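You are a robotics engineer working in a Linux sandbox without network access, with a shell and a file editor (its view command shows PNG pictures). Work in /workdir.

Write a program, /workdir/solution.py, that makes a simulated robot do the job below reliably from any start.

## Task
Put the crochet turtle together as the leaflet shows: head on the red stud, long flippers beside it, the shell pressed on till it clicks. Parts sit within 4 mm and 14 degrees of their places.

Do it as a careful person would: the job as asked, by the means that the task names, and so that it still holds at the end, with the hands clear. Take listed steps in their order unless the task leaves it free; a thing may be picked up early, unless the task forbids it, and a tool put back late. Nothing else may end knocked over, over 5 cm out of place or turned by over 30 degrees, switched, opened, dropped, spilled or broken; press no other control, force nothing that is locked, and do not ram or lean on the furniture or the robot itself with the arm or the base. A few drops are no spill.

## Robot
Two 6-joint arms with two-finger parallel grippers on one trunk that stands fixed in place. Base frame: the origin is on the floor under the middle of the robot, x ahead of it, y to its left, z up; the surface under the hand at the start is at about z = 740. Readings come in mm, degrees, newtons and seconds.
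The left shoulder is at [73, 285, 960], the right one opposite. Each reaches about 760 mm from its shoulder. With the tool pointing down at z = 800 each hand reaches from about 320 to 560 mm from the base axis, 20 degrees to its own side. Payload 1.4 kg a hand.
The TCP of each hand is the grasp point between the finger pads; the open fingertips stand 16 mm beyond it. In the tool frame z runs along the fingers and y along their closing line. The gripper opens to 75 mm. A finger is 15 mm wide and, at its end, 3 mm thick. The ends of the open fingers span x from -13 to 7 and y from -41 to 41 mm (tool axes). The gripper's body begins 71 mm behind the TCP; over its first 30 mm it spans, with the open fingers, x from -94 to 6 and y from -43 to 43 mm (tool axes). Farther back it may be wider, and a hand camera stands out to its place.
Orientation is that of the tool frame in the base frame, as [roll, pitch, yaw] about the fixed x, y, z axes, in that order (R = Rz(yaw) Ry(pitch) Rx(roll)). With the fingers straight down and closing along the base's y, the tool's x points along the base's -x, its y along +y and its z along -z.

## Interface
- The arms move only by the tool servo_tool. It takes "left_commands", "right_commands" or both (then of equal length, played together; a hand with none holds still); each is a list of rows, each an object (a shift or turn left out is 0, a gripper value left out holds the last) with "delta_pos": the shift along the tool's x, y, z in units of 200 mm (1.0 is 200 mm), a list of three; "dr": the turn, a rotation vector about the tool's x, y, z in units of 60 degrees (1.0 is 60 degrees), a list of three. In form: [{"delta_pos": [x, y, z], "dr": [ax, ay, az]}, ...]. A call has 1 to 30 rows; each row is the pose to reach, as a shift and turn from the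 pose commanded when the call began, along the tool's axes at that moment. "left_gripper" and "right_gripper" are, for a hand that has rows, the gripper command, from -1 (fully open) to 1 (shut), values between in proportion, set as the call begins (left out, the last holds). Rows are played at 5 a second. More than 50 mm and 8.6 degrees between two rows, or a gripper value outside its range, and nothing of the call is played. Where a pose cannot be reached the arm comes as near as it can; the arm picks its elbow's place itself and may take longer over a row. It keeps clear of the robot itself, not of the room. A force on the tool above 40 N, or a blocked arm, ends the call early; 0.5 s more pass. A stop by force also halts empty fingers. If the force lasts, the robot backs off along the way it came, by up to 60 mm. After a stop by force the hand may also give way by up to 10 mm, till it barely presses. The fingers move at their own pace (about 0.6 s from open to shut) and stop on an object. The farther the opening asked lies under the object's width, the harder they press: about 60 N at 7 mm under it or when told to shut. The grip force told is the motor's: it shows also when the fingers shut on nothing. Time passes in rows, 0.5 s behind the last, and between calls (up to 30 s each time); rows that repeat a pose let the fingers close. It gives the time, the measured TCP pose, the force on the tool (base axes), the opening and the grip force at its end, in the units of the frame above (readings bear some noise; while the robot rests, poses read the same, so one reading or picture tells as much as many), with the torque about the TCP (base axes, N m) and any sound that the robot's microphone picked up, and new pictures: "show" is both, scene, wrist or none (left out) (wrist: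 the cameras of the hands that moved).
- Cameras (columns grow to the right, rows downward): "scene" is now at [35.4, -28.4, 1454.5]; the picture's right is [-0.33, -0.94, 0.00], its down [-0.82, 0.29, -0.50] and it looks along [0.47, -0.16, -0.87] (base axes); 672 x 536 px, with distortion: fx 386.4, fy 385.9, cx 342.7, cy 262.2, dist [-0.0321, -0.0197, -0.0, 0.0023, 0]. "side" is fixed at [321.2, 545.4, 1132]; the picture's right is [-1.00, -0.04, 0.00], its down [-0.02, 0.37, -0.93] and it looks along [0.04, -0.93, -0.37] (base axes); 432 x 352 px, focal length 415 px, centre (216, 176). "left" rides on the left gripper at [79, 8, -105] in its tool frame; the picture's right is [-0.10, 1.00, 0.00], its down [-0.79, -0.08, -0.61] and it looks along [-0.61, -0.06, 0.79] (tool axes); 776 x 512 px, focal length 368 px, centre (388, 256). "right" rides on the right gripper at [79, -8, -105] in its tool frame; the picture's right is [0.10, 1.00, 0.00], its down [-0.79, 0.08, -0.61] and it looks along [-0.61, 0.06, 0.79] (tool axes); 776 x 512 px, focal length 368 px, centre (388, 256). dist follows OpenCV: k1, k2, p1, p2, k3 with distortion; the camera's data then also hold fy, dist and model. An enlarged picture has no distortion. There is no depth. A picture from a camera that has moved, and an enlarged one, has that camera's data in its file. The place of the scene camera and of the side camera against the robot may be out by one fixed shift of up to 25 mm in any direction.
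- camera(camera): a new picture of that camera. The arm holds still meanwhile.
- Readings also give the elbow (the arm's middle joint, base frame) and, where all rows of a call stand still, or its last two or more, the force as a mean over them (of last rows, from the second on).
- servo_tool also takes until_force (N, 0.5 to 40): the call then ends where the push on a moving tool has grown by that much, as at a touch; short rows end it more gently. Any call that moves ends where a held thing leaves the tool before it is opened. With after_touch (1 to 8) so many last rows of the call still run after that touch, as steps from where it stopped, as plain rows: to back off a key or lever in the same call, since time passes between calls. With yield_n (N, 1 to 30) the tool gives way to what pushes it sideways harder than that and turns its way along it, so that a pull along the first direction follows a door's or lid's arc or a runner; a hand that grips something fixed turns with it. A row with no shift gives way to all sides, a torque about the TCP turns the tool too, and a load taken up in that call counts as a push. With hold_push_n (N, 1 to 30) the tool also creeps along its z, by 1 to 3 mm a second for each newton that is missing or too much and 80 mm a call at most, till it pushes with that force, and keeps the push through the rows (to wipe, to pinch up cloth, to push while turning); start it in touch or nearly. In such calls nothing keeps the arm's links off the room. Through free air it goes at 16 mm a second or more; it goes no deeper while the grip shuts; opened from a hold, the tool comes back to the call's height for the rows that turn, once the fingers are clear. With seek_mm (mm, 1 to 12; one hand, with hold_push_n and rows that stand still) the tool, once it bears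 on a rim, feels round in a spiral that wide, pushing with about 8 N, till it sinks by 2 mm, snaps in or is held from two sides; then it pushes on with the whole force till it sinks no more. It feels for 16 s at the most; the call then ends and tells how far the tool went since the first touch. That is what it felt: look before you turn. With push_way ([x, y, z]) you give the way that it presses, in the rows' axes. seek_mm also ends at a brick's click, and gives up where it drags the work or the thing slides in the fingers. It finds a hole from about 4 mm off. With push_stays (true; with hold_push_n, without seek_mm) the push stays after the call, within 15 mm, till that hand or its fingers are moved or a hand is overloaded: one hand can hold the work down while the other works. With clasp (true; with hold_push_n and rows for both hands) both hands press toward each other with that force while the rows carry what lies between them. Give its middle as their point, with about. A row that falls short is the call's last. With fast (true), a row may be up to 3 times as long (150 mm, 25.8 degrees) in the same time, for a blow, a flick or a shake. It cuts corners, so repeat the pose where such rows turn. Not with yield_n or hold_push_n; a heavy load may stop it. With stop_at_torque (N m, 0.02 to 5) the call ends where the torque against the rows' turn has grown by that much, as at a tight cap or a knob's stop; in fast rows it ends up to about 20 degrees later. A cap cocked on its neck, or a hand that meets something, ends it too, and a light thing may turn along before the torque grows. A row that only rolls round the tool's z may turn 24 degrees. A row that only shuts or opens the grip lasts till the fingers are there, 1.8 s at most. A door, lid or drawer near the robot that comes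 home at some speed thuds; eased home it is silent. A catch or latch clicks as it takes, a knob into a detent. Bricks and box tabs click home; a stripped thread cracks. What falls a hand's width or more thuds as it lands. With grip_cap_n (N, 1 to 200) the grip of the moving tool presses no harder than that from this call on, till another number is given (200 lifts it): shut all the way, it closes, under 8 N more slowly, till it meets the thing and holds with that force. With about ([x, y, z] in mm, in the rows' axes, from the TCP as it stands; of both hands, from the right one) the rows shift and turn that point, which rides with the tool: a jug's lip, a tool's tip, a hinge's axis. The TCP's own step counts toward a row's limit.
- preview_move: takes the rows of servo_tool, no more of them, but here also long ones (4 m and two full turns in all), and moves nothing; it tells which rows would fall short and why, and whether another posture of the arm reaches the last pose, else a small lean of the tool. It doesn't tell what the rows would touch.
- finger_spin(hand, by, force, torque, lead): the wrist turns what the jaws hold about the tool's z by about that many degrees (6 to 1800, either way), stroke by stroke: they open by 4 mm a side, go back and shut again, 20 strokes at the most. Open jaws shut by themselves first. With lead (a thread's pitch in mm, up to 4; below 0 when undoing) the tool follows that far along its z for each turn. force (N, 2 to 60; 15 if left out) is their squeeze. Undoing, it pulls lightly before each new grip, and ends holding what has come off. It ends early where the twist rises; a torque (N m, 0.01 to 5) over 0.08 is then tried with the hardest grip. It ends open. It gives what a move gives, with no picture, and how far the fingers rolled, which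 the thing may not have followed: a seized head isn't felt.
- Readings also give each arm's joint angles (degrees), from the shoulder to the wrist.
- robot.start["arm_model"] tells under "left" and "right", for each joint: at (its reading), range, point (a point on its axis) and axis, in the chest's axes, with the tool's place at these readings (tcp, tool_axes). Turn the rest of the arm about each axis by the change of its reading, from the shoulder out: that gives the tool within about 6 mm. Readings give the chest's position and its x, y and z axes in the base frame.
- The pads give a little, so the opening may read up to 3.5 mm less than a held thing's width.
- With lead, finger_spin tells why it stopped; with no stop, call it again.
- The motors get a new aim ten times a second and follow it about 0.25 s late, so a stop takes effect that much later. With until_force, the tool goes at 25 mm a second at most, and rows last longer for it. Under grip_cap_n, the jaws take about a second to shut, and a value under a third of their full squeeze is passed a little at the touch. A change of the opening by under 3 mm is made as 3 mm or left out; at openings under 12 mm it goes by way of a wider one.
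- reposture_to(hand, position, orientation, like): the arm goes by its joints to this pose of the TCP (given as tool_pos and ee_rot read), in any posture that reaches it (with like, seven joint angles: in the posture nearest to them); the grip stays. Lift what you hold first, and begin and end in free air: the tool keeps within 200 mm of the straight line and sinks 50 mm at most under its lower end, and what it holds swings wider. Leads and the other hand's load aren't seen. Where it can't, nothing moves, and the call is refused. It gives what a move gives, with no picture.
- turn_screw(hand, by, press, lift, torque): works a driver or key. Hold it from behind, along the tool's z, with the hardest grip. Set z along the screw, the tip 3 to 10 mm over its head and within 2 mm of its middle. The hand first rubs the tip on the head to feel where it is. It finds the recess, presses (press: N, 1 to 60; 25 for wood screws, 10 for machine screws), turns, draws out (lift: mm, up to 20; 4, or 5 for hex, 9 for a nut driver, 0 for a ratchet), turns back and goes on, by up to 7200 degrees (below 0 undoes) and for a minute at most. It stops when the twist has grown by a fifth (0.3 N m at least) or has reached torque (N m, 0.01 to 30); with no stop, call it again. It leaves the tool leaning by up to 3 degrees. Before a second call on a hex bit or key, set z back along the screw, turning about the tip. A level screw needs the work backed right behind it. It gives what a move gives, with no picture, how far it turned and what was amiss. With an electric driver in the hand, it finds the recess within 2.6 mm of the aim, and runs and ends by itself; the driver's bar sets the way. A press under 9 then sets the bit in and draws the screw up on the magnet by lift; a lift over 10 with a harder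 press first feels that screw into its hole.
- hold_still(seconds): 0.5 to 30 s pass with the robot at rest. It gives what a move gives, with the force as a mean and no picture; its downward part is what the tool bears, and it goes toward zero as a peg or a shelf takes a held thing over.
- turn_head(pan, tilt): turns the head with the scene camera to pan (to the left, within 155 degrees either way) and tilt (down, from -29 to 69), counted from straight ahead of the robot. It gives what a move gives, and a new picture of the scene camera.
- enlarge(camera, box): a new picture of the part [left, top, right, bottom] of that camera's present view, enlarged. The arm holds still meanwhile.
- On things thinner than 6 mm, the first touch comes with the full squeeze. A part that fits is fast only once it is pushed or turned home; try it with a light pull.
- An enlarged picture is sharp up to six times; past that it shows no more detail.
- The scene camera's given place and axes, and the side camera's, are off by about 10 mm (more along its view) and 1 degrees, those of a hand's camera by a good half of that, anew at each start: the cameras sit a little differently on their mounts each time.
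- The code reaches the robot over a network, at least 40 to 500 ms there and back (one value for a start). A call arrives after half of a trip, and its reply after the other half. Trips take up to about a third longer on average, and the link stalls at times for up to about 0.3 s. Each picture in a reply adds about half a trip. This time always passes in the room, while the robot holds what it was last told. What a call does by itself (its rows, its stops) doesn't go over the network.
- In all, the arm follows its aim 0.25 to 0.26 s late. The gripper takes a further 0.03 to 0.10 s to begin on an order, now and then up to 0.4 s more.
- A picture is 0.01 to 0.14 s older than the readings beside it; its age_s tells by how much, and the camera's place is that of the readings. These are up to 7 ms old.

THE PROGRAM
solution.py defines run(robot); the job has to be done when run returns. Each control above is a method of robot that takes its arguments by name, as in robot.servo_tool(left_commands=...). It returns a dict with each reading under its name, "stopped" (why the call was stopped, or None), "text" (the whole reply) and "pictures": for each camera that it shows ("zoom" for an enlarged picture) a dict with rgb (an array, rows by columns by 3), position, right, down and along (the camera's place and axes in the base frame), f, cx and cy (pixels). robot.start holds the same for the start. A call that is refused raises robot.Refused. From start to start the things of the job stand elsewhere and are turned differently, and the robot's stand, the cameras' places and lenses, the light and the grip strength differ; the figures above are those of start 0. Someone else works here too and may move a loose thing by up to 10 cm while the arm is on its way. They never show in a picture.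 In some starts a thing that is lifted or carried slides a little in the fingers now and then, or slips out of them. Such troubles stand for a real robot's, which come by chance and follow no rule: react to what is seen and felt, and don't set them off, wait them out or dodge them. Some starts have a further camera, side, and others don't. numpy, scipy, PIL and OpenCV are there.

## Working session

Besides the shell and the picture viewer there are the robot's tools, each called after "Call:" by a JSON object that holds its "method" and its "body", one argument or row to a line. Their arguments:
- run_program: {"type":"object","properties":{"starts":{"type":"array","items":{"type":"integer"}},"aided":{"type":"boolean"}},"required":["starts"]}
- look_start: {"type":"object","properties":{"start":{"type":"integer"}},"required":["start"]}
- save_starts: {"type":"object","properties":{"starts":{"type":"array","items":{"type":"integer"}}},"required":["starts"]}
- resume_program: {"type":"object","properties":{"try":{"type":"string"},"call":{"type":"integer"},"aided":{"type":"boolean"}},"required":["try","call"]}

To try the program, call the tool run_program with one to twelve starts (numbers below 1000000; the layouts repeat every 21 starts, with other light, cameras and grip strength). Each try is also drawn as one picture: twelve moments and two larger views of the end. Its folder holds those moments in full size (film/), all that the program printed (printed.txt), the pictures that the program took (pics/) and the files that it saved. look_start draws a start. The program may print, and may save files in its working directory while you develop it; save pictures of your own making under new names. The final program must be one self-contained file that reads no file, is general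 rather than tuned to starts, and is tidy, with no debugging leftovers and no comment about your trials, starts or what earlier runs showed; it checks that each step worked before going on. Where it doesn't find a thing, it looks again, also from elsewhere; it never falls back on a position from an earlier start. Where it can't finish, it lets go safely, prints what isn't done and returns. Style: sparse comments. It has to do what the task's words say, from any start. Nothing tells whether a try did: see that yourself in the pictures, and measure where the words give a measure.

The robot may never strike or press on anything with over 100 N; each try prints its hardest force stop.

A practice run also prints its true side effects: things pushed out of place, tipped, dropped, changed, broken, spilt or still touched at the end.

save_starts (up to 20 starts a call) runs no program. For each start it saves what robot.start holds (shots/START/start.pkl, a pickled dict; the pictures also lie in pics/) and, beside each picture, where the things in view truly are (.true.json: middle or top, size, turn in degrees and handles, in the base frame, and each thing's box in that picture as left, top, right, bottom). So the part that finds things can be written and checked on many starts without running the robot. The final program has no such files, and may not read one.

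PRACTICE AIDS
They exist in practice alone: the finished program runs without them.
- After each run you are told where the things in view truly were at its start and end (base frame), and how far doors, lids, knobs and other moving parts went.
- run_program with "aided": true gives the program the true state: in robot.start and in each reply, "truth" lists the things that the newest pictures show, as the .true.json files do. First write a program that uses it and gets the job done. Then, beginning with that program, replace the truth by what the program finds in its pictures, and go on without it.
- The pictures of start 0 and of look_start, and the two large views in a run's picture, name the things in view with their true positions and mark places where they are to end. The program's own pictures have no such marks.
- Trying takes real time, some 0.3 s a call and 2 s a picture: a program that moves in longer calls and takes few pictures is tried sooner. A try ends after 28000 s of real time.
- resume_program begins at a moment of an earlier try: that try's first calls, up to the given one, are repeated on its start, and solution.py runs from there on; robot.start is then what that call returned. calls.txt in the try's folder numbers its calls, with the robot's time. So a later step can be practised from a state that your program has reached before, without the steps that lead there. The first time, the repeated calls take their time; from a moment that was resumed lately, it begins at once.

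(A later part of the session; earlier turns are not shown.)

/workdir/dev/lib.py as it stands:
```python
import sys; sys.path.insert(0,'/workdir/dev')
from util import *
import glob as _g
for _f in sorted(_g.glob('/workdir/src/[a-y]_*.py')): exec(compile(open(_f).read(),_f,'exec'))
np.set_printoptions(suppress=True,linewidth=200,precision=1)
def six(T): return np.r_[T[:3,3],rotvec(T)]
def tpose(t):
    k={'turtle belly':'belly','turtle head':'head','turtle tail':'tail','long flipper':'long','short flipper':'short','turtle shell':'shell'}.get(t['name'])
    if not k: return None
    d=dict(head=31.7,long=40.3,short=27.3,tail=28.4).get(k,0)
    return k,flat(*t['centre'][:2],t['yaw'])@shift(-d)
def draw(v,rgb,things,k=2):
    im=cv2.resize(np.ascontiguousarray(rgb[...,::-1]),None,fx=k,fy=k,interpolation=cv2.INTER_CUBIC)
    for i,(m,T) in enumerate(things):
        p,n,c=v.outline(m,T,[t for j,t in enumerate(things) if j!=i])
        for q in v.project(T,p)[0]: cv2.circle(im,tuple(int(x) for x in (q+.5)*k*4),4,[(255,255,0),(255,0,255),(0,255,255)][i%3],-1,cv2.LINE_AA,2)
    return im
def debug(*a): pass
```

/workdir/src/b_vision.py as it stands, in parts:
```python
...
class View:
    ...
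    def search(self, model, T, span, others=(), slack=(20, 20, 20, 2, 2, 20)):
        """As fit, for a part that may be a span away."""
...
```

```bash
cd /workdir && f=runs/015_start20; grep -E "MOVE|step|see|MISSED|inspect|Trouble|shell|press" $f/printed.txt | cut -c1-150 | head -210
```

```text
[13] survey [('belly', [489.0, -146.0], 26), ('shell', [497.0, -361.0], 0), ('head', [354.0, -270.0], 96), ('short', [361.0, -97.0], -160), ('long', [
[20] survey [('belly', [477.0, -138.0], 25), ('shell', [486.0, -353.0], 0), ('short', [350.0, -89.0], -160), ('head', [343.0, -262.0], 96), ('long', [
[20] MOVE left ('short', 180, 0, 0) [236. -40.] 90 None
[42] survey [('belly', [475.0, -140.0], 25), ('shell', [483.0, -355.0], 0), ('short', [348.0, -91.0], -160), ('short', [244.0, -42.0], 91), ('head', [
[42] MOVE right ('belly', 0, 0, 0) [384. -20.] -24 None
[62] survey [('belly', [382.0, -23.0], -23), ('shell', [484.0, -353.0], 0), ('head', [341.0, -263.0], 96), ('short', [348.0, -90.0], -160), ('long', [
[62] MOVE right ('short', 180, 0, 0) [ 259. -115.] -60 None
[81] survey [('belly', [382.0, -23.0], -23), ('shell', [484.0, -353.0], 0), ('head', [341.0, -262.0], 96), ('long', [282.0, -318.0], -68), ('short', [
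[81] MOVE right ('head', 0, 0, 0) [381.9 -22.6] -23 ('head', 0)
[94]   see 0.84 eye [-1.6 -6.1 35.9 -0.2  0.5  0.6] belly [-0.1  5.5 -0.4 -0.3 -0.1 -0.9]
[97]   see 0.86 eye [-0.9  0.1 17.6 -0.4  0.9  0.5] belly [ 0.   0.3 -0.1  0.1 -0.1 -0.1]
[98]    step [ 0.9  0.7 15.4] [-4.8, -3.4, 0.2]
[99]    step [ 1.1  1.9 14.8] [0.6, 0.1, 1.8]
[100]    step [ 1.4  0.7 14.6] [2.0, 1.1, 1.6]
[101]    step [ 1.3  0.7 14.5] [2.6, 2.1, 2.4]
[102]   see 0.87 eye [ 0.5  1.9 15.2  1.6  0.7  0.5] belly [ 0.5 -0.7 -0.4  0.1 -0.1 -0. ]
[103]    step [ 1.5  1.2 15. ] [2.4, 1.0, 2.8]
[104]    step [ 1.4  0.9 14.8] [1.6, 1.9, 2.9]
[105]    step [ 1.   1.3 14.7] [2.3, 2.2, 1.9]
[106]    step [ 0.8  1.1 14.4] [3.4, 2.1, 2.1]
[107]   see 0.87 eye [ 0.4  1.5 15.5  0.9  1.4  0.3] belly [-0.  -0.2 -0.  -0.   0.1 -0.1]
[108]    step [ 0.9  0.5 15.1] [2.9, 1.1, 3.3]
[109]    step [ 0.9  0.3 15. ] [3.9, 2.0, 1.4]
[110]    step [ 0.8  0.3 14.9] [3.6, 2.4, 2.1]
[111]    step [ 0.5  0.6 14.7] [4.5, 2.5, 2.6]
[112]   see 0.88 eye [ 0.6  1.3 14.2  2.9  2.3  0.1] belly [ 0.1 -0.4 -0.1 -0.2 -0.   0. ]
[113]    step [ 0.8  0.6 14. ] [2.7, 2.1, 2.8]
[114]    step [ 0.8  0.1 13.9] [2.6, 2.6, 2.8]
[115]    step [ 0.7  0.2 13.7] [3.7, 1.9, 2.5]
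[116]    step [ 0.5  0.1 13.4] [1.8, 1.2, 3.0]
[117]   see 0.84 eye [ 0.7  0.9 13.2  3.8  1.9  0.2] belly [ 0.1 -0.6 -0.1 -0.   0.  -0. ]
[117]  MISSED
[122]   see 0.85 eye [ 1.  -0.6 18.7 -1.2  0.6  0.8] belly [-1.1  1.2  0.3  0.2 -0.1 -0.7]
[123]    step [ 0.   0.6 16.1] [-0.2, -1.1, -0.4]
[124]    step [-0.4  0.3 11.6] [0.8, 0.3, 0.8]
[125]    step [-0.2  0.2  9.1] [-0.2, -0.3, 0.4]
[126]    step [-0.1  0.2  7.7] [-0.1, 0.2, 1.2]
[127]   see 0.86 eye [-0.9  0.4  9.7 -1.3  2.9  0.6] belly [ 0.7 -0.1 -0.2  0.1  0.  -0.1]
[128]    step [-0.2 -0.   8.8] [-1.0, 0.0, -0.2]
[129]    step [-0.2 -0.   8.8] [-0.2, -0.9, 1.3]
[130]    step [-0.1 -0.   6.4] [1.7, 0.3, 0.8]
[131]   see 0.87 eye [-1.7  0.4  5.6 -1.8  1.   0.5] belly [ 0.9 -0.6  0.3 -0.1 -0.1 -0. ]
[135]  inspect ('head', 0) 0.82 0.53 [ 0.4  0.1 -0.5  0.  -0.2  0.2]
[139] survey [('belly', [381.0, -24.0], -24), ('shell', [484.0, -353.0], 0), ('short', [245.0, -41.0], 91), ('long', [282.0, -319.0], -68), ('long', [
[139] MOVE right ('long', 0, 0, 0) [234.  60.] 60 None
[163] survey [('belly', [381.0, -24.0], -24), ('shell', [484.0, -354.0], 0), ('long', [230.0, 53.0], 60), ('short', [244.0, -41.0], 91), ('long', [340
[163] MOVE left ('long', 0, 0, 0) [381.1 -23.9] -24 ('long', 54)
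[178]   see 0.87 eye [ 0.2 -3.  40.4  0.2  0.2  0.9] belly [-0.   2.9 -3.9 -0.2 -1.1 -0.5]
[184]   see 0.88 eye [-1.  -1.1 16.4 -0.3  0.1  0.2] belly [-0.2  1.3  0.1 -0.3 -0.2 -0. ]
[187]   see 0.88 eye [-1.3 -0.3 16.8  0.4  0.3 -0.1] belly [ 0.8  0.5  0.1  0.  -0.1  0.1]
[188]    step [-0.6 -0.2 15.6] [-2.5, 1.9, -0.3]
[189]    step [-0.3 -0.2 13.2] [1.0, -1.5, -0.3]
[190]    step [ 0.7  0.1 10.5] [-0.3, -0.9, 1.0]
[191]    step [-0.2  0.8  8.4] [0.0, 0.0, 1.4]
[192]   see 0.91 eye [-0.4  0.2  9.2 -0.2  0.5 -0.2] belly [-0.   0.6 -0.5  0.  -0.1  0.1]
[193]    step [-0.6  0.1  9. ] [0.8, -1.6, -0.4]
[194]    step [-0.5  0.1  8.7] [1.4, -1.7, 0.9]
[195]    step [-0.7 -0.1  8. ] [-2.1, 1.2, 0.8]
[196]    step [-0.3 -0.1  7.1] [-3.6, 2.1, 0.0]
[197]   see 0.89 eye [ 0.2 -0.3  6.3 -0.5  0.4 -0.2] belly [-0.3  0.   0.1 -0.1 -0.   0.1]
[201]  inspect ('long', 54) 0.84 0.72 [-0.  -0.   1.4 -2.   1.5  0.1]
[205] survey [('belly', [379.0, -24.0], -24), ('shell', [481.0, -354.0], 0), ('long', [337.0, 125.0], 108), ('short', [242.0, -42.0], 91), ('tail', [5
[205] MOVE left ('long', 180, 0, 0) [255.  60.] 90 None
Trouble: the long flipper isn't where it was seen
[210] survey [('belly', [379.0, -24.0], -24), ('shell', [481.0, -354.0], 0), ('long', [282.0, 81.0], 87), ('short', [242.0, -42.0], 91), ('tail', [504
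[210] MOVE right ('long', 0, 0, 0) [378.5 -24. ] -24 ('long', -54)
[228]   see 0.80 eye [ 1.4  0.8 37.2 -1.8  0.3 -0.1] belly [-0.3 -2.3 -1.4 -0.3 -0.8  0.1]
[234]   see 0.87 eye [-0.1 -0.4 16.3  0.7 -0.4 -0. ] belly [ 0.  -0.1 -0.2  0.   0.3  0.1]
[235]    step [-0.1  0.2 13. ] [-0.8, -0.3, -0.4]
[236]    step [ 1.2 -0.1 10.7] [4.1, 2.3, -1.9]
[237]    step [-0.3  0.7  7.8] [0.1, -0.4, -0.2]
[238]   see 0.87 eye [-0.3 -0.1  7.7  1.5 -0.1 -0. ] belly [-0.3  0.3  0.3 -0.1  0.2  0. ]
[242]  inspect ('long', -54) 0.83 0.75 [-0.2  0.3 -0.6 -0.9  0.4  0.2]
[245] survey [('belly', [380.0, -22.0], -24), ('shell', [483.0, -353.0], 0), ('short', [256.0, -116.0], -59), ('tail', [506.0, 120.0], 160), ('short',
[245] MOVE right ('short', 0, 0, 0) [380.  -22.4] -24 ('short', 130)
[259]   see 0.86 eye [-2.9  4.6 35.4 -0.5  0.4 -1. ] belly [ 1.1  1.9  0.6 -0.9  0.9  0.6]
[262]   see 0.86 eye [ 1.2  0.1 17.2  0.1  1.1  0.7] belly [ 0.3 -0.4 -0.1  0.9  0.  -0.4]
[263]    step [ 1.   1.8 16. ] [0.1, 0.5, 0.5]
[264]    step [ 0.2 -0.3 11.7] [0.4, 0.4, 0.6]
[265]    step [ 0.7 -1.1  8.7] [0.2, -0.1, 1.3]
[266]    step [-0.2 -0.7  7.9] [0.1, 0.6, 0.6]
[267]   see 0.83 eye [-0.7  0.2  8.2 -1.4  0.5  0.8] belly [-0.2 -0.  -0.3 -0.5 -0.2  0.2]
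[271]  inspect ('short', 130) 0.74 0.72 [-0.4 -0.1  1.3  0.1 -0.2  0.4]
[275] survey [('belly', [380.0, -22.0], -23), ('shell', [483.0, -352.0], 0), ('short', [243.0, -39.0], 91), ('tail', [506.0, 120.0], 160)] [('head', 0
[275] MOVE right ('short', 0, 0, 0) [232. -63.] -60 None
[297] survey [('belly', [380.0, -21.0], -23), ('shell', [483.0, -351.0], 0), ('short', [232.0, -63.0], -60), ('tail', [506.0, 121.0], 160)] [('head', 
[297] MOVE left ('short', 0, 0, 0) [380.3 -21. ] -23 ('short', -130)
[310]   see 0.81 eye [ 2.1  1.2 36.4  0.4  2.   0.6] belly [-0.3  0.2 -1.7 -1.2  0.8 -0.6]
[313]   see 0.84 eye [-0.4  0.  18.   0.2  0.5 -0.3] belly [-0.3  0.   0.1 -0.1 -0.  -0. ]
[314]    step [-0.5 -1.3 14.6] [-0.4, -0.4, 3.9]
[315]    step [ 0.9  0.1 11.5] [-0.3, 0.0, 1.7]
[316]    step [0.2 0.2 7.7] [0.1, 0.6, 0.0]
[317]   see 0.84 eye [-0.7 -0.1  7.8  0.9  0.7 -0.5] belly [-0.1 -0.6 -0.1 -0.1  0.  -0.1]
[321]  inspect ('short', -130) 0.77 0.72 [-0.2  0.3  1.2 -0.3  0.8 -0. ]
[325] survey [('belly', [377.0, -20.0], -23), ('shell', [480.0, -350.0], 0), ('tail', [503.0, 122.0], 160)] [('head', 0), ('long', 54), ('long', -54),
[325] MOVE left ('tail', 180, 0, 0) [328. 112.] 150 None
[347] survey [('belly', [374.0, -20.0], -23), ('shell', [477.0, -350.0], 0), ('tail', [326.0, 112.0], 150)] [('head', 0), ('long', 54), ('long', -54),
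[347] MOVE right ('tail', 0, 0, 0) [374.5 -19.6] -23 ('tail', 180)
[363]   see 0.72 eye [ 2.8  1.6 34.6  0.4  1.6  0.2] belly [ 0.  -1.1 -0.7  0.1  1.2 -0.3]
[368]   see 0.79 eye [-0.9 -0.7 17.1  1.7  0.3 -0.1] belly [-0.3 -0.3  0.1 -0.1  0.  -0. ]
[370]   see 0.78 eye [-0.9  0.6 16.4  1.6  0.7 -0.1] belly [-0.1  0.2 -0.2  0.  -0.1 -0. ]
[372]   see 0.79 eye [-0.8  0.6 16.2  1.4  0.5  0. ] belly [-0.5  0.1  0.1 -0.   0.   0.1]
[373]    step [ 1.2  0.1 16. ] [-0.4, -1.5, 1.1]
[374]    step [ 0.6 -0.  12.4] [0.8, 0.1, 0.2]
[375]    step [ 0.4 -0.2  9. ] [0.9, -0.5, 1.0]
[376]    step [ 0.2 -0.1  8.6] [0.1, -0.3, 0.9]
[377]   see 0.80 eye [-0.8  0.1  8.5 -0.3  0.5  0.2] belly [-0.8  0.2 -0.1 -0.   0.1  0.2]
[381]  inspect ('tail', 180) 0.65 0.71 [-0.5 -0.2  2.3  1.   2.  -0. ]
[385] survey [('belly', [376.0, -19.0], -24), ('shell', [479.0, -350.0], 0)] [('head', 0), ('long', 54), ('long', -54), ('short', 130), ('short', -130
[385] MOVE right ('shell', 0, 0, 0) [376.4 -19.3] 40 shell
[389]  inspect ('head', 0) 0.70 0.56 [ 0.4 -0.3 -0.  -1.6  0.3 -0.2]
[389]  inspect ('long', 54) 0.70 0.68 [-1.  -0.   1.1 -1.1  0.3 -0.5]
[389]  inspect ('long', -54) 0.70 0.84 [-0.6  0.4 -0.4 -0.8 -0.3  0.6]
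[389]  inspect ('short', 130) 0.70 0.76 [-0.2  0.7  0.6  0.4  0.2  0.2]
[389]  inspect ('short', -130) 0.70 0.59 [ 0.4  0.5 -0.   0.2 -0.3 -0.6]
[389]  inspect ('tail', 180) 0.70 0.80 [ 0.5  0.5  0.5  1.2  1.4 -0.9]
[391]  sight right shell 0.71 [ 1.1 -5.3  0.5 -0.2  0.2 -6.4] z 0.5 tilt 0.3
[393]  sight right shell 0.68 [ 0.2 -0.5 -0.9  0.1  0.  -0.6] z -0.4 tilt 0.3
[403]   shell 0.77 belly [-0.4 -0.6  0.  -0.  -0.   0. ] rel [ 0.7 -3.8 58.7 -0.8 -0.5 63. ]
[406]   shell 0.75 belly [-0.1  0.5 -0.1  0.1  0.   0. ] rel [-0.9 -0.1 40.4 -1.   0.5 63.5]
[407]    step [ 0.2  1.  39.6] [-0.8, -0.3, 0.8]
[408]    step [ 1.3  1.1 35.6] [-0.8, 0.3, -0.4]
[409]    step [ 1.5  1.2 35.3] [2.9, 1.7, 3.3]
[410]    step [ 1.   1.4 35.2] [1.7, 0.9, 3.0]
[411]   shell 0.74 belly [ 0.3 -0.1 -0.2  0.   0.  -0. ] rel [-0.2  2.3 35.3 -0.3 -0.5 63.3]
[412]    step [ 1.5  1.1 35.2] [1.1, 3.3, 2.6]
[413]    step [ 1.5  0.8 35.2] [2.4, 3.1, 3.9]
[414]    step [ 1.2  0.9 35.4] [1.5, 1.7, 3.4]
[415]    step [ 1.   1.  35.3] [2.9, 2.4, 4.7]
[416]   shell 0.76 belly [ 0.4 -0.6 -0.1 -0.1  0.  -0.1] rel [-0.2  2.1 35.4  0.7 -1.7 63.2]
[417]    step [ 0.5  1.6 35.6] [3.1, 2.2, 4.3]
[418]    step [ 0.9  0.5 35.4] [2.4, 1.5, 4.1]
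[419]    step [ 1.   0.4 35.3] [1.4, 1.9, 3.8]
[420]    step [ 0.6  0.8 35.3] [1.2, 1.8, 4.3]
[421]   shell 0.76 belly [ 0.2 -0.7 -0.1 -0.1  0.   0. ] rel [-0.4  1.7 35.6  0.9 -2.4 63.1]
[422]    step [-3.1 -1.9 30.4] [1.4, 0.8, 0.5]
[423]   shell 0.45 belly [-1.2 -0.  -0.6  0.1 -0.   0.1] rel [-1.2 -2.8 31.1  0.3 -1.8 62.8]
[424]    step [-2.8 -3.1 29.5] [-1.1, -1.2, 0.3]
[425]   shell 0.41 belly [-0.3  0.1 -0.2 -0.   0.  -0. ] rel [-1.2 -3.8 29.7  0.2 -1.7 62.7]
[426]    step [-2.  -3.6 26. ] [-1.8, -1.8, -0.6]
[427]   shell 0.37 belly [ 0.5  0.4 -0.3  0.  -0.1 -0.1] rel [-1.1 -4.4 26.3 -0.3 -0.8 62.8]
[428]    step [-2.4 -3.8 25.9] [-2.0, -2.1, -0.1]
[429]   shell 0.38 belly [ 0.5  0.6 -0.8 -0.1 -0.2 -0.3] rel [-1.4 -4.9 26.7 -0.2 -0.3 63. ]
[429]  MISSED
[434]   shell 0.27 belly [0.2 0.4 0.2 0.1 0.1 0. ] rel [-0.3  0.2 40.4 -0.2 -0.8 63.7]
Trouble: the limbs weren't seen round the shell
[446] survey [('belly', [374.0, -23.0], -23), ('shell', [481.0, -353.0], 0)] [('head', 0), ('long', 54), ('long', -54), ('short', 130), ('short', -130
[446] MOVE right ('shell', 340, 0, 0) [374.  -23.1] 60 shell
[450]  inspect ('head', 0) 0.68 0.60 [ 0.3  0.5 -0.2 -1.6  0.3  2.8]
[450]  inspect ('long', 54) 0.68 0.68 [-1.  -0.2  1.4 -0.9  0.4 -0.3]
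[450]  inspect ('long', -54) 0.68 0.83 [-0.9  0.2 -0.9 -0.2 -0.3  4.3]
[450]  inspect ('short', 130) 0.68 0.74 [ 0.1 -0.   0.1  0.4 -0.3 -4.8]
[450]  inspect ('short', -130) 0.68 0.62 [-0.3  0.3  1.6  1.3 -0.6 -0.4]
[450]  inspect ('tail', 180) 0.68 0.82 [-0.8  0.4  0.5  1.   1.4 -5.7]
Trouble: not all the limbs sit in their places
[454] survey [('belly', [376.0, -27.0], -24), ('shell', [483.0, -357.0], 0), ('tail', [338.0, -11.0], 152)] [('head', 0), ('long', 54), ('long', -54),
[454] MOVE right ('tail', 0, 0, 0) [375.8 -26.9] -24 ('tail', 180)
[468]   see 0.73 eye [ 0.6  0.9 34.8  0.9  0.6 -0.2] belly [-0.8 -1.5 -0.1  0.1  0.6  0.3]
[472]   see 0.80 eye [-1.  -0.3 17.4 -0.8  0.2  0.1] belly [-0.5 -0.1 -0.3 -0.1  0.   0.1]
[473]    step [-0.4 -0.8 14. ] [0.7, 0.6, 0.6]
[474]    step [-0.2 -0.5  9.6] [-0.5, -0.6, 1.3]
[475]    step [-0.2 -0.3  5.8] [-0.3, -0.1, 0.7]
[476]   see 0.79 eye [-1.   0.4  6.1 -1.5  0.3  0.4] belly [-1.1  0.2 -0.2  0.   0.1  0.1]
[480]  inspect ('tail', 180) 0.66 0.78 [-0.7 -0.5  1.7  0.8  1.2 -0.4]
[485] survey [('belly', [376.0, -22.0], -23), ('shell', [483.0, -351.0], 0)] [('head', 0), ('long', 54), ('long', -54), ('short', 130), ('short', -130
[485] MOVE right ('shell', 20, 0, 0) [376.1 -22.2] 20 shell
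[489]  inspect ('head', 0) 0.69 0.58 [ 0.2  0.5 -0.2 -1.9  0.1  2.5]
[489]  inspect ('long', 54) 0.69 0.66 [-1.   0.   1.5 -0.8  0.5 -0.9]
[489]  inspect ('long', -54) 0.69 0.86 [-0.9  0.1 -0.6 -0.5 -0.1  3.9]
[489]  inspect ('short', 130) 0.69 0.73 [ 0.3 -0.2 -0.3  0.8 -0.5 -6.1]
[489]  inspect ('short', -130) 0.69 0.63 [-0.1  0.1  2.   1.3 -0.7 -1.8]
[489]  inspect ('tail', 180) 0.69 0.76 [ 0.   0.1  0.8  1.2  1.7 -1.1]
Trouble: not all the limbs sit in their places
[492] survey [('belly', [377.0, -22.0], -23), ('shell', [484.0, -351.0], 0), ('short', [365.0, 17.0], 102)] [('head', 0), ('long', 54), ('long', -54),
[492] MOVE right ('short', 0, 0, 0) [376.9 -22.2] -23 ('short', 130)
[506]   see 0.79 eye [-2.6  3.5 30.9  0.4  0.7 -1.7] belly [-0.7 -0.4  0.1 -1.   0.7  1.4]
[512]   see 0.86 eye [-0.6  1.2 13.   1.4  1.   0.6] belly [ 0.6 -0.5  0.1  1.1 -0.  -0.9]
[516]   see 0.84 eye [ 0.5 -0.4 17.9  0.7  1.1  1.1] belly [ 0.2 -0.1 -0.  -0.  -0.  -0. ]
[517]    step [ 1.   1.  17.8] [1.8, 3.3, -0.3]
[518]    step [ 0.2 -0.5 14.1] [0.8, 1.8, -0.4]
[519]    step [ 0.8  0.8 13.4] [0.7, -0.3, 0.5]
[520]    step [ 0.4  0.5 11.9] [0.2, 1.2, 0.5]
[521]   see 0.83 eye [ 0.4 -0.5 12.1 -0.3  0.9  1.4] belly [-0.   0.1 -0.2  0.1 -0.   0. ]
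[522]    step [-0.2 -0.9 10.2] [0.3, 1.8, 0.1]
[523]    step [-0.6 -0.6 10.1] [0.0, -1.4, 1.2]
[524]    step [-0.4 -0.6  9.8] [-1.2, -2.0, -0.4]
[525]    step [-0.3 -0.6  9.7] [-1.0, -2.3, 1.0]
[526]   see 0.82 eye [-0.5  0.3  9.5 -1.2  0.7  1.5] belly [-0.1  0.1 -0.1 -0.  -0.1  0. ]
[527]    step [-0.1 -0.6  9.5] [-1.1, -1.5, 0.8]
[528]    step [-0.3 -0.7  8.6] [-0.6, -2.8, 0.5]
[529]    step [0.2 0.2 8. ] [-2.0, -1.9, 0.1]
[530]   see 0.87 eye [-0.1 -0.5  8.1 -1.7  1.   1.6] belly [-0.2  0.   0.2 -0.  -0.  -0.1]
[534]  inspect ('short', 130) 0.70 0.69 [ 0.2 -0.4  0.3 -0.1  0.7  1.5]
[538] survey [('belly', [377.0, -22.0], -22), ('shell', [485.0, -351.0], 0)] [('head', 0), ('long', 54), ('long', -54), ('short', -130), ('tail', 180)
[538] MOVE right ('shell', 320, 0, 0) [377.3 -22.2] 80 shell
[542]  inspect ('head', 0) 0.69 0.57 [ 0.3  0.5 -0.3 -1.8  0.2  2.3]
[542]  inspect ('long', 54) 0.69 0.69 [-1.   0.2  0.9 -0.9  0.2 -1.4]
[542]  inspect ('long', -54) 0.69 0.86 [-0.9  0.1 -0.8 -0.4 -0.2  3.6]
[542]  inspect ('short', 130) 0.69 0.72 [-0.   0.3  0.5  0.8 -0.   0.5]
[542]  inspect ('short', -130) 0.69 0.58 [-0.1  0.1  1.2  1.3 -0.2 -2.9]
[542]  inspect ('tail', 180) 0.69 0.81 [-0.6  0.3  1.   1.   1.8 -2. ]
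[544]  sight right shell 0.74 [-0.9 -5.6 -0.8 -0.4  0.2 -6.4] z -0.8 tilt 0.5
[546]  sight right shell 0.69 [ 0.7  0.5 -0.1  0.  -0.1  0.3] z -0.8 tilt 0.4
[556]   shell 0.78 belly [-2.   0.2 -0.   0.  -0.   0.3] rel [  2.4  -2.5  57.5  -0.5   0.2 102. ]
[559]   shell 0.74 belly [ 0.1  0.6 -0.1  0.1 -0.  -0. ] rel [ -0.2  -1.2  39.7  -0.5   0.7 102. ]
[563]   shell 0.79 belly [-0.4 -0.7  0.  -0.1  0.  -0. ] rel [  0.2   1.7  39.9  -0.4   0.5 102. ]
[565]   shell 0.78 belly [ 0.3  0.6  0.1  0.1  0.  -0. ] rel [ -1.2  -0.8  38.   -0.4   1.  101.8]
[566]    step [-1.2 -0.1 37.6] [-0.9, -0.8, 0.3]
[567]    step [-0.8 -0.2 33.9] [-0.8, -1.7, -0.3]
[568]    step [ 0.  -0.4 33.3] [-1.9, -2.2, 0.6]
```

```bash
cd /workdir && export OMP_NUM_THREADS=1 OPENBLAS_NUM_THREADS=1; cat dev/show.py | head -50; python dev/hy3.py 015 20 94 131 | cut -c1-200; python dev/show.py 015 20 97 102 117 127
```

```text
"""python dev/show.py run start n1 n2 ... : the last fit of each model drawn on those pictures"""
exec(open('/workdir/dev/lib.py').read())
def fits(run,st):
    out=[]
    with open(glob.glob(f'/workdir/runs/{int(run):03d}_start{st}/fits.pkl')[0],'rb') as f:
        while True:
            try: out.append(pickle.load(f))
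            except EOFError: return out
if __name__=='__main__':
    L=load(sys.argv[1],sys.argv[2]); F=fits(sys.argv[1],sys.argv[2]); ims=[]
    for a in sys.argv[3:]:
        n=int(a.rstrip('p')); p=pic(L[n][3]); fs=[f for f in F if f[0]==n and f[2] in MODELS]; im=np.ascontiguousarray(p['rgb'][...,::-1])
        if fs and not a.endswith('p'):
            keep=[f for i,f in enumerate(fs) if not any(g[2]==f[2] and norm((g[4]-f[4])[:3,3])<25 for g in fs[i+1:])]
            keep=[f for f in keep if np.allclose(f[1],fs[-1][1])]
            im=draw(View(p,fs[-1][1]),p['rgb'],[(MODELS[f[2]],f[4]) for f in keep],1)
        im=cv2.resize(im,(776,512)); cv2.putText(im,a,(4,16),0,.6,(0,255,255),1); ims.append(im)
    if len(ims)%2 and len(ims)>1: ims.append(ims[0]*0)
    cv2.imwrite('v/s.png',np.vstack([np.hstack(ims[i:i+2]) for i in range(0,len(ims),2)]))
95 r 5 dc [ 0.31  2.19 -0.54 -2.08] dq [-0.03  2.61 -1.37 -1.13] lead [ 0.19  0.37 -0.48 -0.29  0.03] dp [  4.00   2.00 -15.90] q [ 28.00  63.00  40.00  79.00]
96 r 2 dc [ 0.20  0.45 -0.33 -0.11] dq [ 0.34  0.75 -0.70  0.05] lead [ 0.05  0.07 -0.10 -0.45 -0.03] dp [-0.30  3.00 -3.30] q [ 28.00  64.00  39.00  79.00]
98 r 2 dc [-0.09  0.43 -0.03 -0.41] dq [-0.11  0.27 -0.05 -0.53] lead [ 0.07  0.23 -0.08 -0.33  0.08] dp [ 1.70  0.20 -2.20] q [ 28.00  64.00  39.00  79.00]
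99 r 2 dc [-0.02 -0.10  1.01 -0.91] dq [ 0.12 -0.13  0.30 -0.45] lead [-0.08  0.26  0.62 -0.79  0.05] dp [ 0.20  1.20 -0.40] q [ 28.00  64.00  39.00  78.00]
100 r 3 dc [-0.13 -0.32  1.46 -1.14] dq [-0.13 -0.76  1.44 -1.10] lead [-0.08  0.70  0.64 -0.83 -0.00] dp [ 0.20 -1.30  0.00] q [ 28.00  63.00  41.00  77.00]
101 r 2 dc [ 0.01 -0.39  1.03 -0.64] dq [-0.00 -0.53  0.99 -0.83] lead [-0.07  0.84  0.68 -0.65  0.03] dp [-0.10  0.00  0.00] q [ 28.00  63.00  42.00  76.00]
103 r 2 dc [-0.10 -0.50  1.10 -0.61] dq [-0.13 -0.30  0.64 -0.57] lead [-0.03  0.65  1.14 -0.69  0.21] dp [ 0.30 -0.50 -0.20] q [ 28.00  62.00  42.00  76.00]
104 r 2 dc [-0.04 -0.51  1.13 -0.62] dq [-0.09 -0.57  1.13 -0.94] lead [ 0.02  0.70  1.14 -0.37  0.38] dp [-0.10 -0.30 -0.20] q [ 28.00  62.00  43.00  75.00]
105 r 2 dc [-0.02 -0.46  1.02 -0.56] dq [ 0.06 -0.43  0.81 -0.66] lead [-0.07  0.68  1.34 -0.27  0.35] dp [-0.40  0.30  0.00] q [ 28.00  61.00  44.00  74.00]
106 r 2 dc [-0.07 -0.39  0.89 -0.50] dq [-0.04 -0.67  1.30 -1.06] lead [-0.10  0.95  0.94  0.29  0.44] dp [-0.30 -0.20 -0.10] q [ 28.00  61.00  45.00  73.00]
108 r 2 dc [-0.13 -0.58  1.26 -0.69] dq [-0.12 -0.47  0.96 -0.80] lead [-0.11  0.84  1.23  0.40  0.55] dp [ 0.00 -0.80 -0.30] q [ 28.00  60.00  46.00  72.00]
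109 r 2 dc [-0.12 -0.19  0.49 -0.31] dq [-0.09  0.13 -0.16  0.15] lead [-0.13  0.52  1.88 -0.06  0.71] dp [ 0.00 -0.30 -0.30] q [ 28.00  60.00  46.00  72.00]
110 r 2 dc [ 0.02  0.06  0.01 -0.06] dq [ 0.01 -0.02  0.06 -0.04] lead [-0.12  0.60  1.83 -0.08  0.71] dp [-0.10  0.00 -0.10] q [ 28.00  60.00  46.00  72.00]
111 r 2 dc [ 0.13 -0.10  0.32 -0.21] dq [ 0.06  0.01  0.03 -0.04] lead [-0.06  0.48  2.12 -0.25  0.71] dp [-0.30  0.40 -0.20] q [ 28.00  60.00  46.00  72.00]
113 r 2 dc [ 0.01 -0.55  1.20 -0.65] dq [-0.03 -0.74  1.40 -1.16] lead [-0.02  0.68  1.92  0.26  0.72] dp [-0.30 -0.40  0.00] q [ 28.00  60.00  48.00  71.00]
114 r 2 dc [-0.10 -0.42  0.95 -0.53] dq [-0.07 -0.54  1.03 -0.85] lead [-0.05  0.80  1.84  0.57  0.75] dp [-0.10 -0.60  0.00] q [ 28.00  59.00  49.00  70.00]
115 r 2 dc [-0.08 -0.03  0.18 -0.16] dq [ 0.02 -0.17  0.34 -0.31] lead [-0.15  0.94  1.68  0.72  0.73] dp [-0.10  0.10 -0.10] q [ 28.00  59.00  49.00  70.00]
116 r 2 dc [ 0.03  0.13 -0.13  0.00] dq [ 0.00 -0.03  0.14 -0.10] lead [-0.12  1.10  1.41  0.83  0.73] dp [-0.20 -0.10 -0.30] q [ 28.00  59.00  49.00  70.00]
118 r 5 dc [ 0.00 -1.13 -0.68  1.81] dq [ 0.09  0.19 -0.22  2.62] lead [-0.21 -0.23  0.96  0.02  0.47] dp [-9.30 -4.90  0.30] q [ 28.00  59.00  49.00  72.00]
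119 r 5 dc [ 1.26  0.97 -4.07  2.47] dq [ 0.86  0.44 -2.50  1.95] lead [ 0.18  0.31 -0.61  0.53  0.30] dp [ 5.60 -1.40  5.50] q [ 29.00  59.00  46.00  74.00]
120 r 3 dc [ 0.39  1.34 -2.55  1.26] dq [ 0.46  1.25 -2.72  1.47] lead [ 0.11  0.41 -0.45  0.32  0.08] dp [ 2.50  5.10  1.20] q [ 29.00  61.00  44.00  76.00]
121 r 2 dc [ 0.09  0.29 -0.32  0.04] dq [ 0.11  0.04 -0.08 -0.09] lead [ 0.10  0.65 -0.69  0.45  0.06] dp [ 0.20  1.10 -0.10] q [ 29.00  61.00  44.00  76.00]
123 r 3 dc [ 0.13  0.29  0.26 -0.53] dq [ 0.17  0.50 -0.32 -0.02] lead [ 0.05  0.44 -0.10 -0.06  0.08] dp [-0.50  1.50 -2.70] q [ 30.00  61.00  43.00  76.00]
124 r 2 dc [-0.06  0.20  0.42 -0.64] dq [-0.00  0.41  0.27 -0.54] lead [ 0.00  0.23  0.05 -0.16  0.10] dp [-0.40 -0.20 -4.50] q [ 30.00  62.00  44.00  75.00]
125 r 2 dc [-0.06  0.36  0.12 -0.49] dq [-0.04  0.23  0.15 -0.38] lead [-0.02  0.36  0.02 -0.26  0.10] dp [ 0.20 -0.20 -2.60] q [ 29.00  62.00  44.00  75.00]
126 r 2 dc [-0.03  0.22  0.09 -0.31] dq [-0.01  0.14  0.05 -0.19] lead [-0.05  0.43  0.06 -0.38  0.10] dp [ 0.10  0.00 -1.40] q [ 29.00  62.00  44.00  75.00]
128 r 2 dc [-0.12  0.11 -0.09 -0.03] dq [-0.11  0.08  0.05 -0.14] lead [-0.06  0.45 -0.08 -0.27  0.10] dp [ 0.50 -0.80 -0.90] q [ 29.00  62.00  44.00  75.00]
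129 r 2 dc [-0.01  0.10 -0.08 -0.02] dq [ 0.00  0.00  0.00  0.00] lead [-0.06  0.56 -0.16 -0.29  0.10] dp [ 0.00  0.00  0.00] q [ 29.00  62.00  44.00  75.00]
130 r 2 dc [-0.01  0.10 -0.08 -0.02] dq [ 0.01  0.34 -0.09 -0.16] lead [-0.09  0.32 -0.15 -0.14  0.04] dp [ 0.10  0.00 -2.40] q [ 29.00  62.00  44.00  74.00]
```

View /workdir/v/s.png

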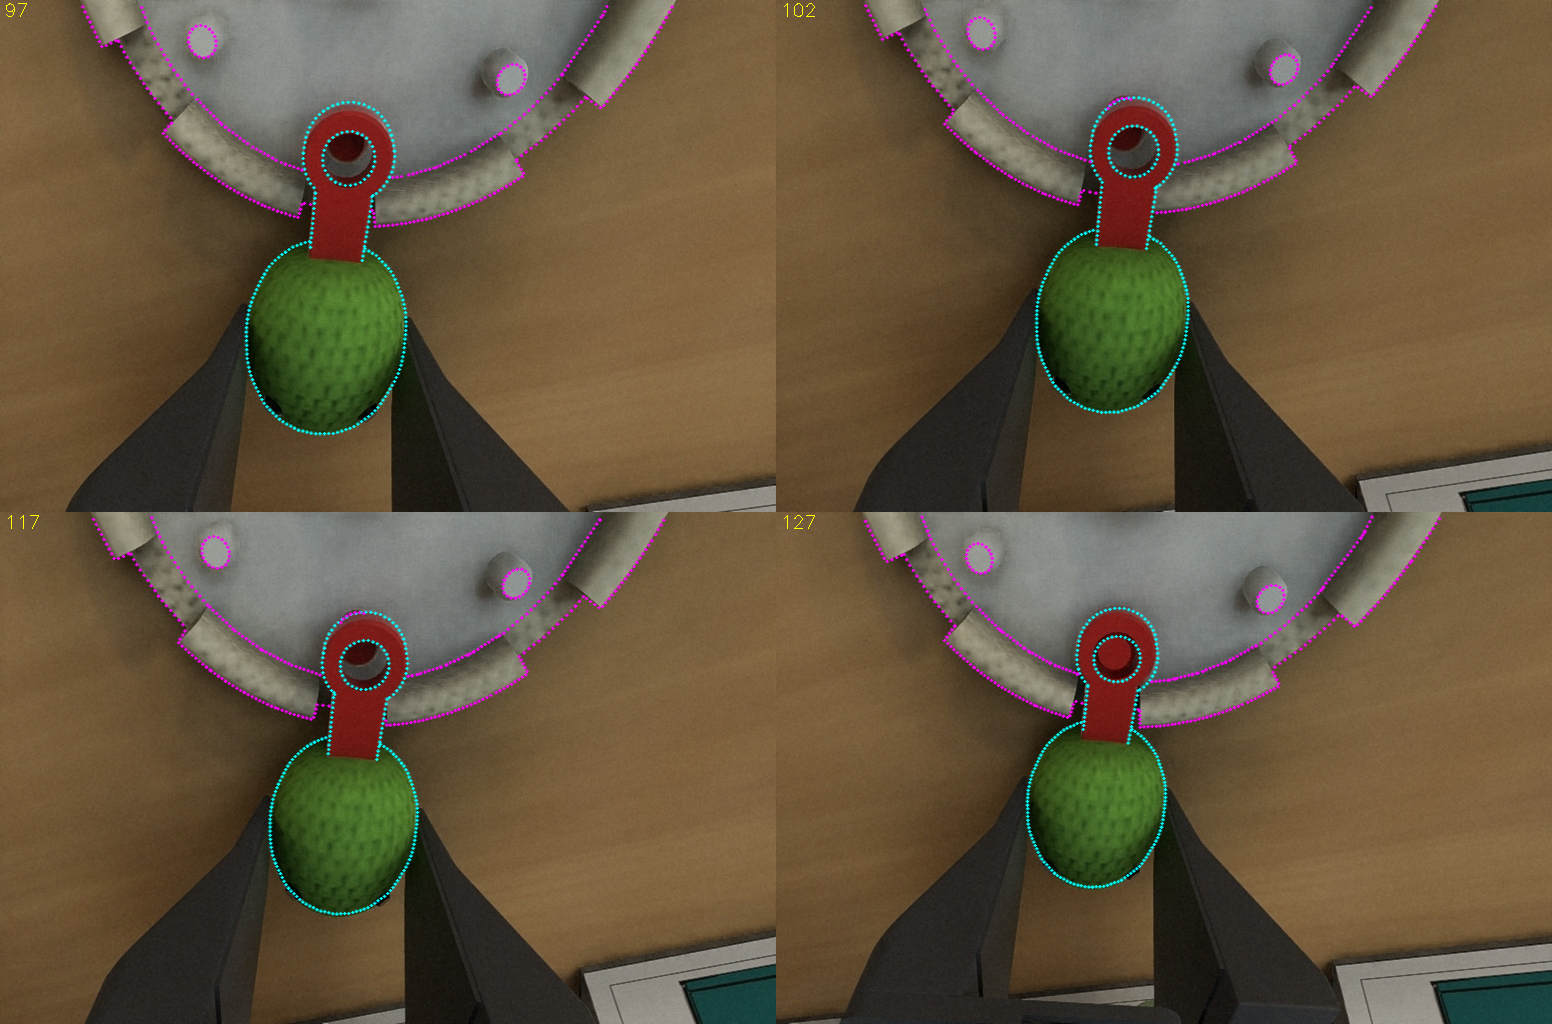

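```bash
cd /workdir && cat > dev/thr.py <<'E'
import re,sys,glob,numpy as np
for run in sys.argv[1:]:
  for d in sorted(glob.glob(f'runs/{int(run):03d}_start*')):
    print('==',d); cur=[]; kind=''
    def flush(t):
        global cur
        if cur: print('%-6s%-4s'%(kind[:5],t),' '.join(cur))
        cur=[]
    for l in open(d+'/printed.txt'):
        m=re.search(r"MOVE (\w+) \('(\w+)'",l)
        if m: flush('?'); kind=m[1][0]+m[2]
        m=re.search(r'step \[([^\]]*)\]',l)
        if m:
            v=np.array(m[1].split(),float); cur.append('%.1f/%.0f'%(np.hypot(*v[:2]),v[2]))
        if 'MISSED' in l: flush('MISS')
        if 'inspect' in l or 'press' in l: flush('ok')
        if 'Trouble' in l: flush('TRB')
E
python dev/thr.py 14 15
```

```text
== runs/014_start22
rhead ok   1.0/16 0.9/12 0.5/11 0.8/10 1.6/10 1.0/8
rlong ok   1.2/14 1.2/13 0.2/11 0.4/11 0.3/11 0.2/11 0.2/11 0.2/11 1.4/7
llong MISS 1.0/16 1.5/14 0.5/11 0.4/11 0.7/12 0.3/11 0.2/11 0.9/12 0.9/11 0.4/11 0.9/11 0.9/11 1.1/12 1.8/12 0.7/12 0.8/12
llong MISS 0.5/17 1.0/11 0.6/11 0.3/11 0.4/11 0.4/12 0.3/11 0.3/11 0.1/12 0.1/12 0.1/11 0.2/11 1.2/11 1.3/11 1.2/11 0.9/11
llong MISS 2.6/11 0.5/12 0.9/11 0.6/11 0.9/12 0.9/12 1.6/11 0.6/12 0.6/12 0.5/12 0.6/12 0.6/12 0.3/12 0.3/12 0.1/12 0.3/12
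llong MISS 3.4/12 1.4/12 1.1/10 0.9/10 1.3/12 0.5/11 0.2/11 0.2/11 1.3/12 0.5/12 0.1/12 0.1/12 0.8/11 0.9/11 0.4/11 0.1/11
llong MISS 2.4/11 0.6/11 1.0/11 1.0/11 1.8/12 1.0/12 1.1/12 0.6/11 1.3/12 1.3/12 0.9/12 0.7/12 1.2/12 1.1/12 1.0/11 0.6/11
llong MISS 3.2/12 4.3/17 3.7/13 2.6/13 4.8/13 4.4/13 3.8/13 3.5/13 3.1/12 2.9/12 2.6/12 2.2/12 2.7/13 2.1/13 1.5/12 0.9/12
llong MISS 1.8/15 0.9/11 0.9/11 0.7/11 1.0/12 0.9/12 0.8/12 0.8/12 0.6/12 0.7/12 0.3/12 0.2/11 0.1/12 0.2/12 0.1/12 0.1/12
llong MISS 1.3/15 1.1/13 0.7/12 0.4/12 1.5/12 0.4/12 0.7/12 0.1/12 1.3/12 0.2/12 0.1/12 0.6/12 1.4/12 0.7/12 0.1/12 0.1/12
llong MISS 0.9/15 1.3/13 1.4/11 1.6/11 1.7/11 1.0/12 0.9/12 0.8/11 1.0/12 1.0/12 1.1/12 0.9/12 0.9/12 0.9/12 0.7/12 1.3/12
== runs/014_start24
rhead ok   1.1/17 0.9/13 0.6/11 0.4/7
rlong MISS 0.5/15 2.6/12 2.5/12 2.2/12 2.0/12 1.7/12 1.3/12 0.8/12 1.6/12 1.5/12 1.4/12 2.2/10 1.6/10 1.5/10 1.3/10 1.1/8
rlong ok   0.8/17 1.8/15 1.0/10 0.9/10 0.3/9 0.3/9 0.4/9 0.1/8
rlong ok   0.8/12 1.0/10 1.1/6
rshor ok   0.7/14 0.8/10 0.7/8 0.5/7
lshor ok   3.3/10 1.6/10 1.1/6
rtail ok   1.2/14 0.7/10 0.5/7
rshel ok   0.5/38 1.3/34 0.5/30
== runs/014_start28
lhead ok   1.0/15 1.5/13 1.6/12 1.6/12 2.0/12 1.7/6
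rlong ok   0.8/12 1.7/9 0.8/6
llong ok   0.2/16 0.5/13 0.2/11 0.4/11 0.5/11 0.6/10 0.6/10 0.7/10 0.8/10 1.0/10 0.7/10 0.6/10 0.6/10 0.7/10 0.7/5
lshor MISS 1.6/17 0.6/13 0.1/13 0.1/13 0.5/14 0.6/14 0.1/14 0.1/14 1.6/13 0.3/13 0.2/13 0.4/13 1.7/13 0.1/13 0.1/13 0.3/13
lshor MISS 1.1/18 1.7/15 0.4/13 0.4/12 1.3/13 0.9/13 0.4/13 0.5/13 1.6/13 0.4/13 0.5/13 0.4/12 0.9/13 1.0/13 0.9/13 0.8/13
lshor MISS 2.0/18 1.6/14 1.0/12 1.0/12 0.8/13 0.6/13 0.6/13 0.6/13 1.4/13 1.0/13 1.1/13 0.7/13 1.0/13 1.0/13 0.7/13 0.4/13
lshor MISS 2.1/17 1.1/15 0.5/12 0.4/12 1.5/13 0.7/13 0.6/13 0.5/12 1.4/13 0.3/13 0.1/13 0.2/12 0.2/14 0.3/13 0.8/13 0.3/13
lshor MISS 0.6/15 0.5/12 0.3/12 0.1/12 0.8/13 0.5/13 0.4/13 0.4/13 0.9/13 0.9/13 0.5/13 1.1/12 1.4/13 1.2/12 0.9/12 0.6/12
lshor MISS 1.9/15 0.9/12 0.9/12 0.9/12 1.1/13 0.9/13 0.7/13 0.9/12 1.2/13 0.8/13 0.4/13 0.8/12 1.3/12 1.1/12 0.1/12 0.7/12
lshor MISS 1.8/16 0.7/14 0.6/13 0.6/13 0.9/14 0.5/13 0.6/13 0.6/13 1.4/14 0.7/14 0.4/13 0.4/13 1.7/13 0.5/13 0.5/13 0.7/13
lshor ok   1.8/15 1.6/12 0.1/12 0.0/12 2.0/12 0.7/12 0.8/12 0.8/12 2.7/11 1.2/11 1.1/11 1.1/10 1.7/10 0.9/5
rshor ok   1.1/15 1.0/13 0.6/13 0.4/13 1.4/14 1.1/13 1.8/7
ltail MISS 2.0/16 1.2/14 0.5/13 0.6/13 1.3/14 1.0/14 0.7/13 0.7/13 1.6/14 0.9/13 0.7/13 0.6/13 1.0/13 1.0/13 1.0/13 0.5/13
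ltail MISS 2.6/17 1.0/14 0.9/14 0.8/14 1.5/14 1.3/14 1.1/14 0.9/14 1.3/14 1.3/14 1.0/14 1.0/13 1.7/14 1.6/14 1.4/13 1.1/13
ltail MISS 2.8/18 1.7/16 1.4/15 1.1/15 1.9/16 1.4/16 1.3/15 1.3/15 1.9/15 1.2/15 1.0/15 0.9/14 1.4/15 1.2/15 1.0/15 1.1/15
ltail ok   2.5/16 1.6/14 0.6/10 0.7/9 1.3/9 0.9/8 2.2/6
rshel MISS 0.2/37 1.2/35 0.8/35 0.8/35 1.4/36 1.0/36 0.7/36 0.6/36 0.7/35 0.4/35 0.5/36 0.4/35 1.3/36 0.7/36 0.6/36 0.6/36
rshel ok   1.1/37 0.9/34 0.9/32 0.9/32
== runs/014_start31
rhead ok   0.6/16 1.1/14 0.6/9 0.5/8
llong MISS 1.9/16 0.8/12 0.4/12 0.4/11 1.4/12 1.5/12 0.9/12 0.9/12 0.9/12 1.0/12 0.9/12 0.7/12 0.9/12 1.0/12 0.9/12 0.7/12
llong MISS 1.6/16 0.3/13 0.0/13 0.1/12 0.8/13 1.7/13 0.9/12 0.5/12 1.7/13 0.9/13 0.7/13 0.6/12 1.2/12 1.2/12 0.9/12 0.9/12
llong MISS 1.6/16 1.6/14 0.6/12 0.6/12 1.3/13 1.2/13 0.4/12 0.4/12 2.3/12 1.3/12 0.7/12 0.4/12 1.0/12 1.4/12 0.6/12 0.8/12
llong MISS 2.2/16 1.5/13 0.7/11 0.7/11 1.2/12 0.5/12 0.5/12 0.4/12 1.9/12 0.7/12 0.8/12 0.8/12 2.0/12 1.7/12 0.4/12 0.6/11
llong MISS 3.4/18 2.3/14 1.1/12 0.8/12 2.6/13 1.6/13 1.2/13 0.9/12 1.8/13 1.1/13 0.8/12 0.6/12 1.0/13 0.8/12 0.8/12 0.8/12
llong ok   1.7/16 1.8/16 1.4/13 2.1/11 3.0/8 1.8/7
rlong ok   1.4/13 1.6/10 0.3/8 0.2/8
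rshor ok   0.9/15 0.4/12 0.4/8 0.1/6
rshor ok   0.4/16 1.0/13 0.9/13 0.9/12 0.4/13 0.3/13 0.4/13 0.2/13 0.3/13 0.5/13 0.6/13 2.2/9 2.7/6 1.8/5
rtail ok   0.6/14 0.8/13 0.9/13 0.7/13 1.0/13 0.8/13 0.7/12 0.6/12 0.9/13 0.9/12 0.6/12 0.6/12 3.0/6
rshel ok   1.7/38 0.8/35 0.4/32 0.3/32 0.5/30
== runs/015_start20
rhead MISS 1.1/15 2.2/15 1.6/15 1.5/14 1.9/15 1.7/15 1.6/15 1.4/14 1.0/15 0.9/15 0.9/15 0.8/15 1.0/14 0.8/14 0.7/14 0.5/13
rhead ok   0.6/16 0.5/12 0.3/9 0.2/8 0.2/9 0.2/9 0.1/6
llong ok   0.6/16 0.4/13 0.7/10 0.8/8 0.6/9 0.5/9 0.7/8 0.3/7
rlong ok   0.2/13 1.2/11 0.8/8
rshor ok   2.1/16 0.4/12 1.3/9 0.7/8
lshor ok   1.4/15 0.9/12 0.3/8
rtail ok   1.2/16 0.6/12 0.4/9 0.2/9
rshel MISS 1.0/40 1.7/36 1.9/35 1.7/35 1.9/35 1.7/35 1.5/35 1.4/35 1.7/36 1.0/35 1.1/35 1.0/35 3.6/30 4.2/30 4.1/26 4.5/26
rtail ok   0.9/14 0.5/10 0.4/6
rshor ok   1.4/18 0.5/14 1.1/13 0.6/12 0.9/10 0.8/10 0.7/10 0.7/10 0.6/10 0.8/9 0.3/8
rshel ok   1.2/38 0.8/34 0.4/33 0.2/32 0.4/32 0.8/30
== runs/015_start43
rhead ok   0.4/15 0.5/12 0.3/9 0.4/8
rlong ok   0.2/11 0.7/11 1.0/6
llong ok   4.0/13 1.3/15 0.6/10 1.2/9 0.1/4
lshor ok   0.8/17 1.2/15 1.2/11 0.8/6
rshor ok   1.3/16 1.9/13 0.2/11 0.8/9 0.2/9 0.2/8
rtail ok   0.9/16 0.1/12 0.4/10 0.6/8 0.4/9 0.9/8
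rshel MISS 1.4/38 0.9/36 2.2/35 2.2/35 2.4/36 2.1/36 2.2/36 1.4/35 2.2/36 2.0/36 2.0/36 1.7/36 1.8/36 1.3/36 1.2/36 1.2/36
rshel ok   0.7/38 1.1/33 0.2/31 0.8/29
== runs/015_start44
rhead ok   2.1/15 0.2/11 0.5/7
rlong ok   1.2/14 0.5/11 0.9/7
llong ok   0.3/14 0.8/12 0.4/9 0.4/9 0.8/8 0.2/8
lshor ok   1.7/14 0.4/11 0.5/9 0.1/6
rshor ok   0.1/14 0.4/11 0.2/8
rtail ok   0.4/15 0.6/12 1.5/8
rshel ok   0.6/39 0.2/35 0.9/32 0.1/30
== runs/015_start46
rhead ok   0.6/16 0.4/16 0.5/15 0.4/9 1.6/7
rlong ok   0.7/16 0.5/14 1.2/12 1.1/11 1.4/12 1.1/12 1.0/12 1.0/12 1.3/12 1.5/10 1.6/10 1.6/7
rlong ok   1.1/15 0.6/11 0.6/11 0.6/11 0.6/12 0.5/12 0.7/12 0.6/12 0.9/11 2.1/7 1.5/7
rshor ok   0.8/15 0.7/12 0.4/11 0.5/11 0.7/11 0.3/11 0.3/11 0.9/8
lshor ok   0.6/16 0.4/13 0.5/10 0.5/10 0.4/10 0.0/8 0.8/8 0.2/7 1.0/9 1.0/9 1.8/6
rtail ok   0.4/14 0.5/11 0.8/8 0.2/8
rshel ok   0.4/39 1.2/35 0.1/32 0.9/30
== runs/015_start47
rhead MISS 0.2/15 0.1/15 0.2/15 0.1/15 0.3/16 0.2/15 0.2/15 0.1/15 0.2/16 0.3/16 0.4/16 0.4/16 0.1/16 0.3/15 0.9/15 0.2/15
rhead MISS 0.8/17 2.4/16 1.7/15 1.5/15 2.2/16 1.7/16 1.5/16 1.4/16 1.4/15 1.2/15 1.1/15 0.9/15 4.0/13 4.8/12 4.6/12 4.5/12
rhead ok   0.7/14 0.5/12 0.5/11 0.4/8 1.7/8
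llong ok   0.1/16 2.1/15 1.0/12 1.0/12 1.0/12 0.9/12 0.9/12 0.7/12 0.8/12 0.7/12 0.6/12 2.2/9 1.9/10 1.9/8 0.8/6
rlong ok   0.9/16 0.8/13 1.3/12 0.7/10 0.3/9 0.3/9 0.6/8
rshor ok   0.7/16 0.4/12 0.4/12 1.0/9 0.9/7
lshor ok   0.2/15 0.3/15 0.3/15 0.3/14 0.4/15 1.6/12 0.8/9 1.0/6
rtail ok   0.7/16 0.3/11 0.8/7
rshel ok   0.7/38 0.2/34 0.5/31
== runs/015_start48
rhead ok   0.6/17 0.6/15 1.1/14 1.1/8
rlong ok   0.5/16 0.3/13 0.6/11 0.8/9 0.2/9 0.4/8
llong ok   0.6/16 1.1/16 0.3/13 0.4/13 0.6/12 0.2/10 0.8/9 0.9/9 1.1/10 1.1/10 0.8/8
lshor ok   0.2/13 0.2/11 0.3/10 0.7/7
rshor ok   1.2/13 0.4/11 0.6/5
rtail ok   0.6/15 1.3/14 1.0/12 0.6/11 1.5/13 1.4/13 1.1/12 0.8/12 1.1/13 1.1/12 1.0/12 0.6/13 4.6/8 4.8/6
rshor ok   0.6/15 0.8/11 0.3/7
llong ok   1.4/14 0.9/10 0.6/6
rshel ok   1.2/37 1.1/35 0.9/30
```

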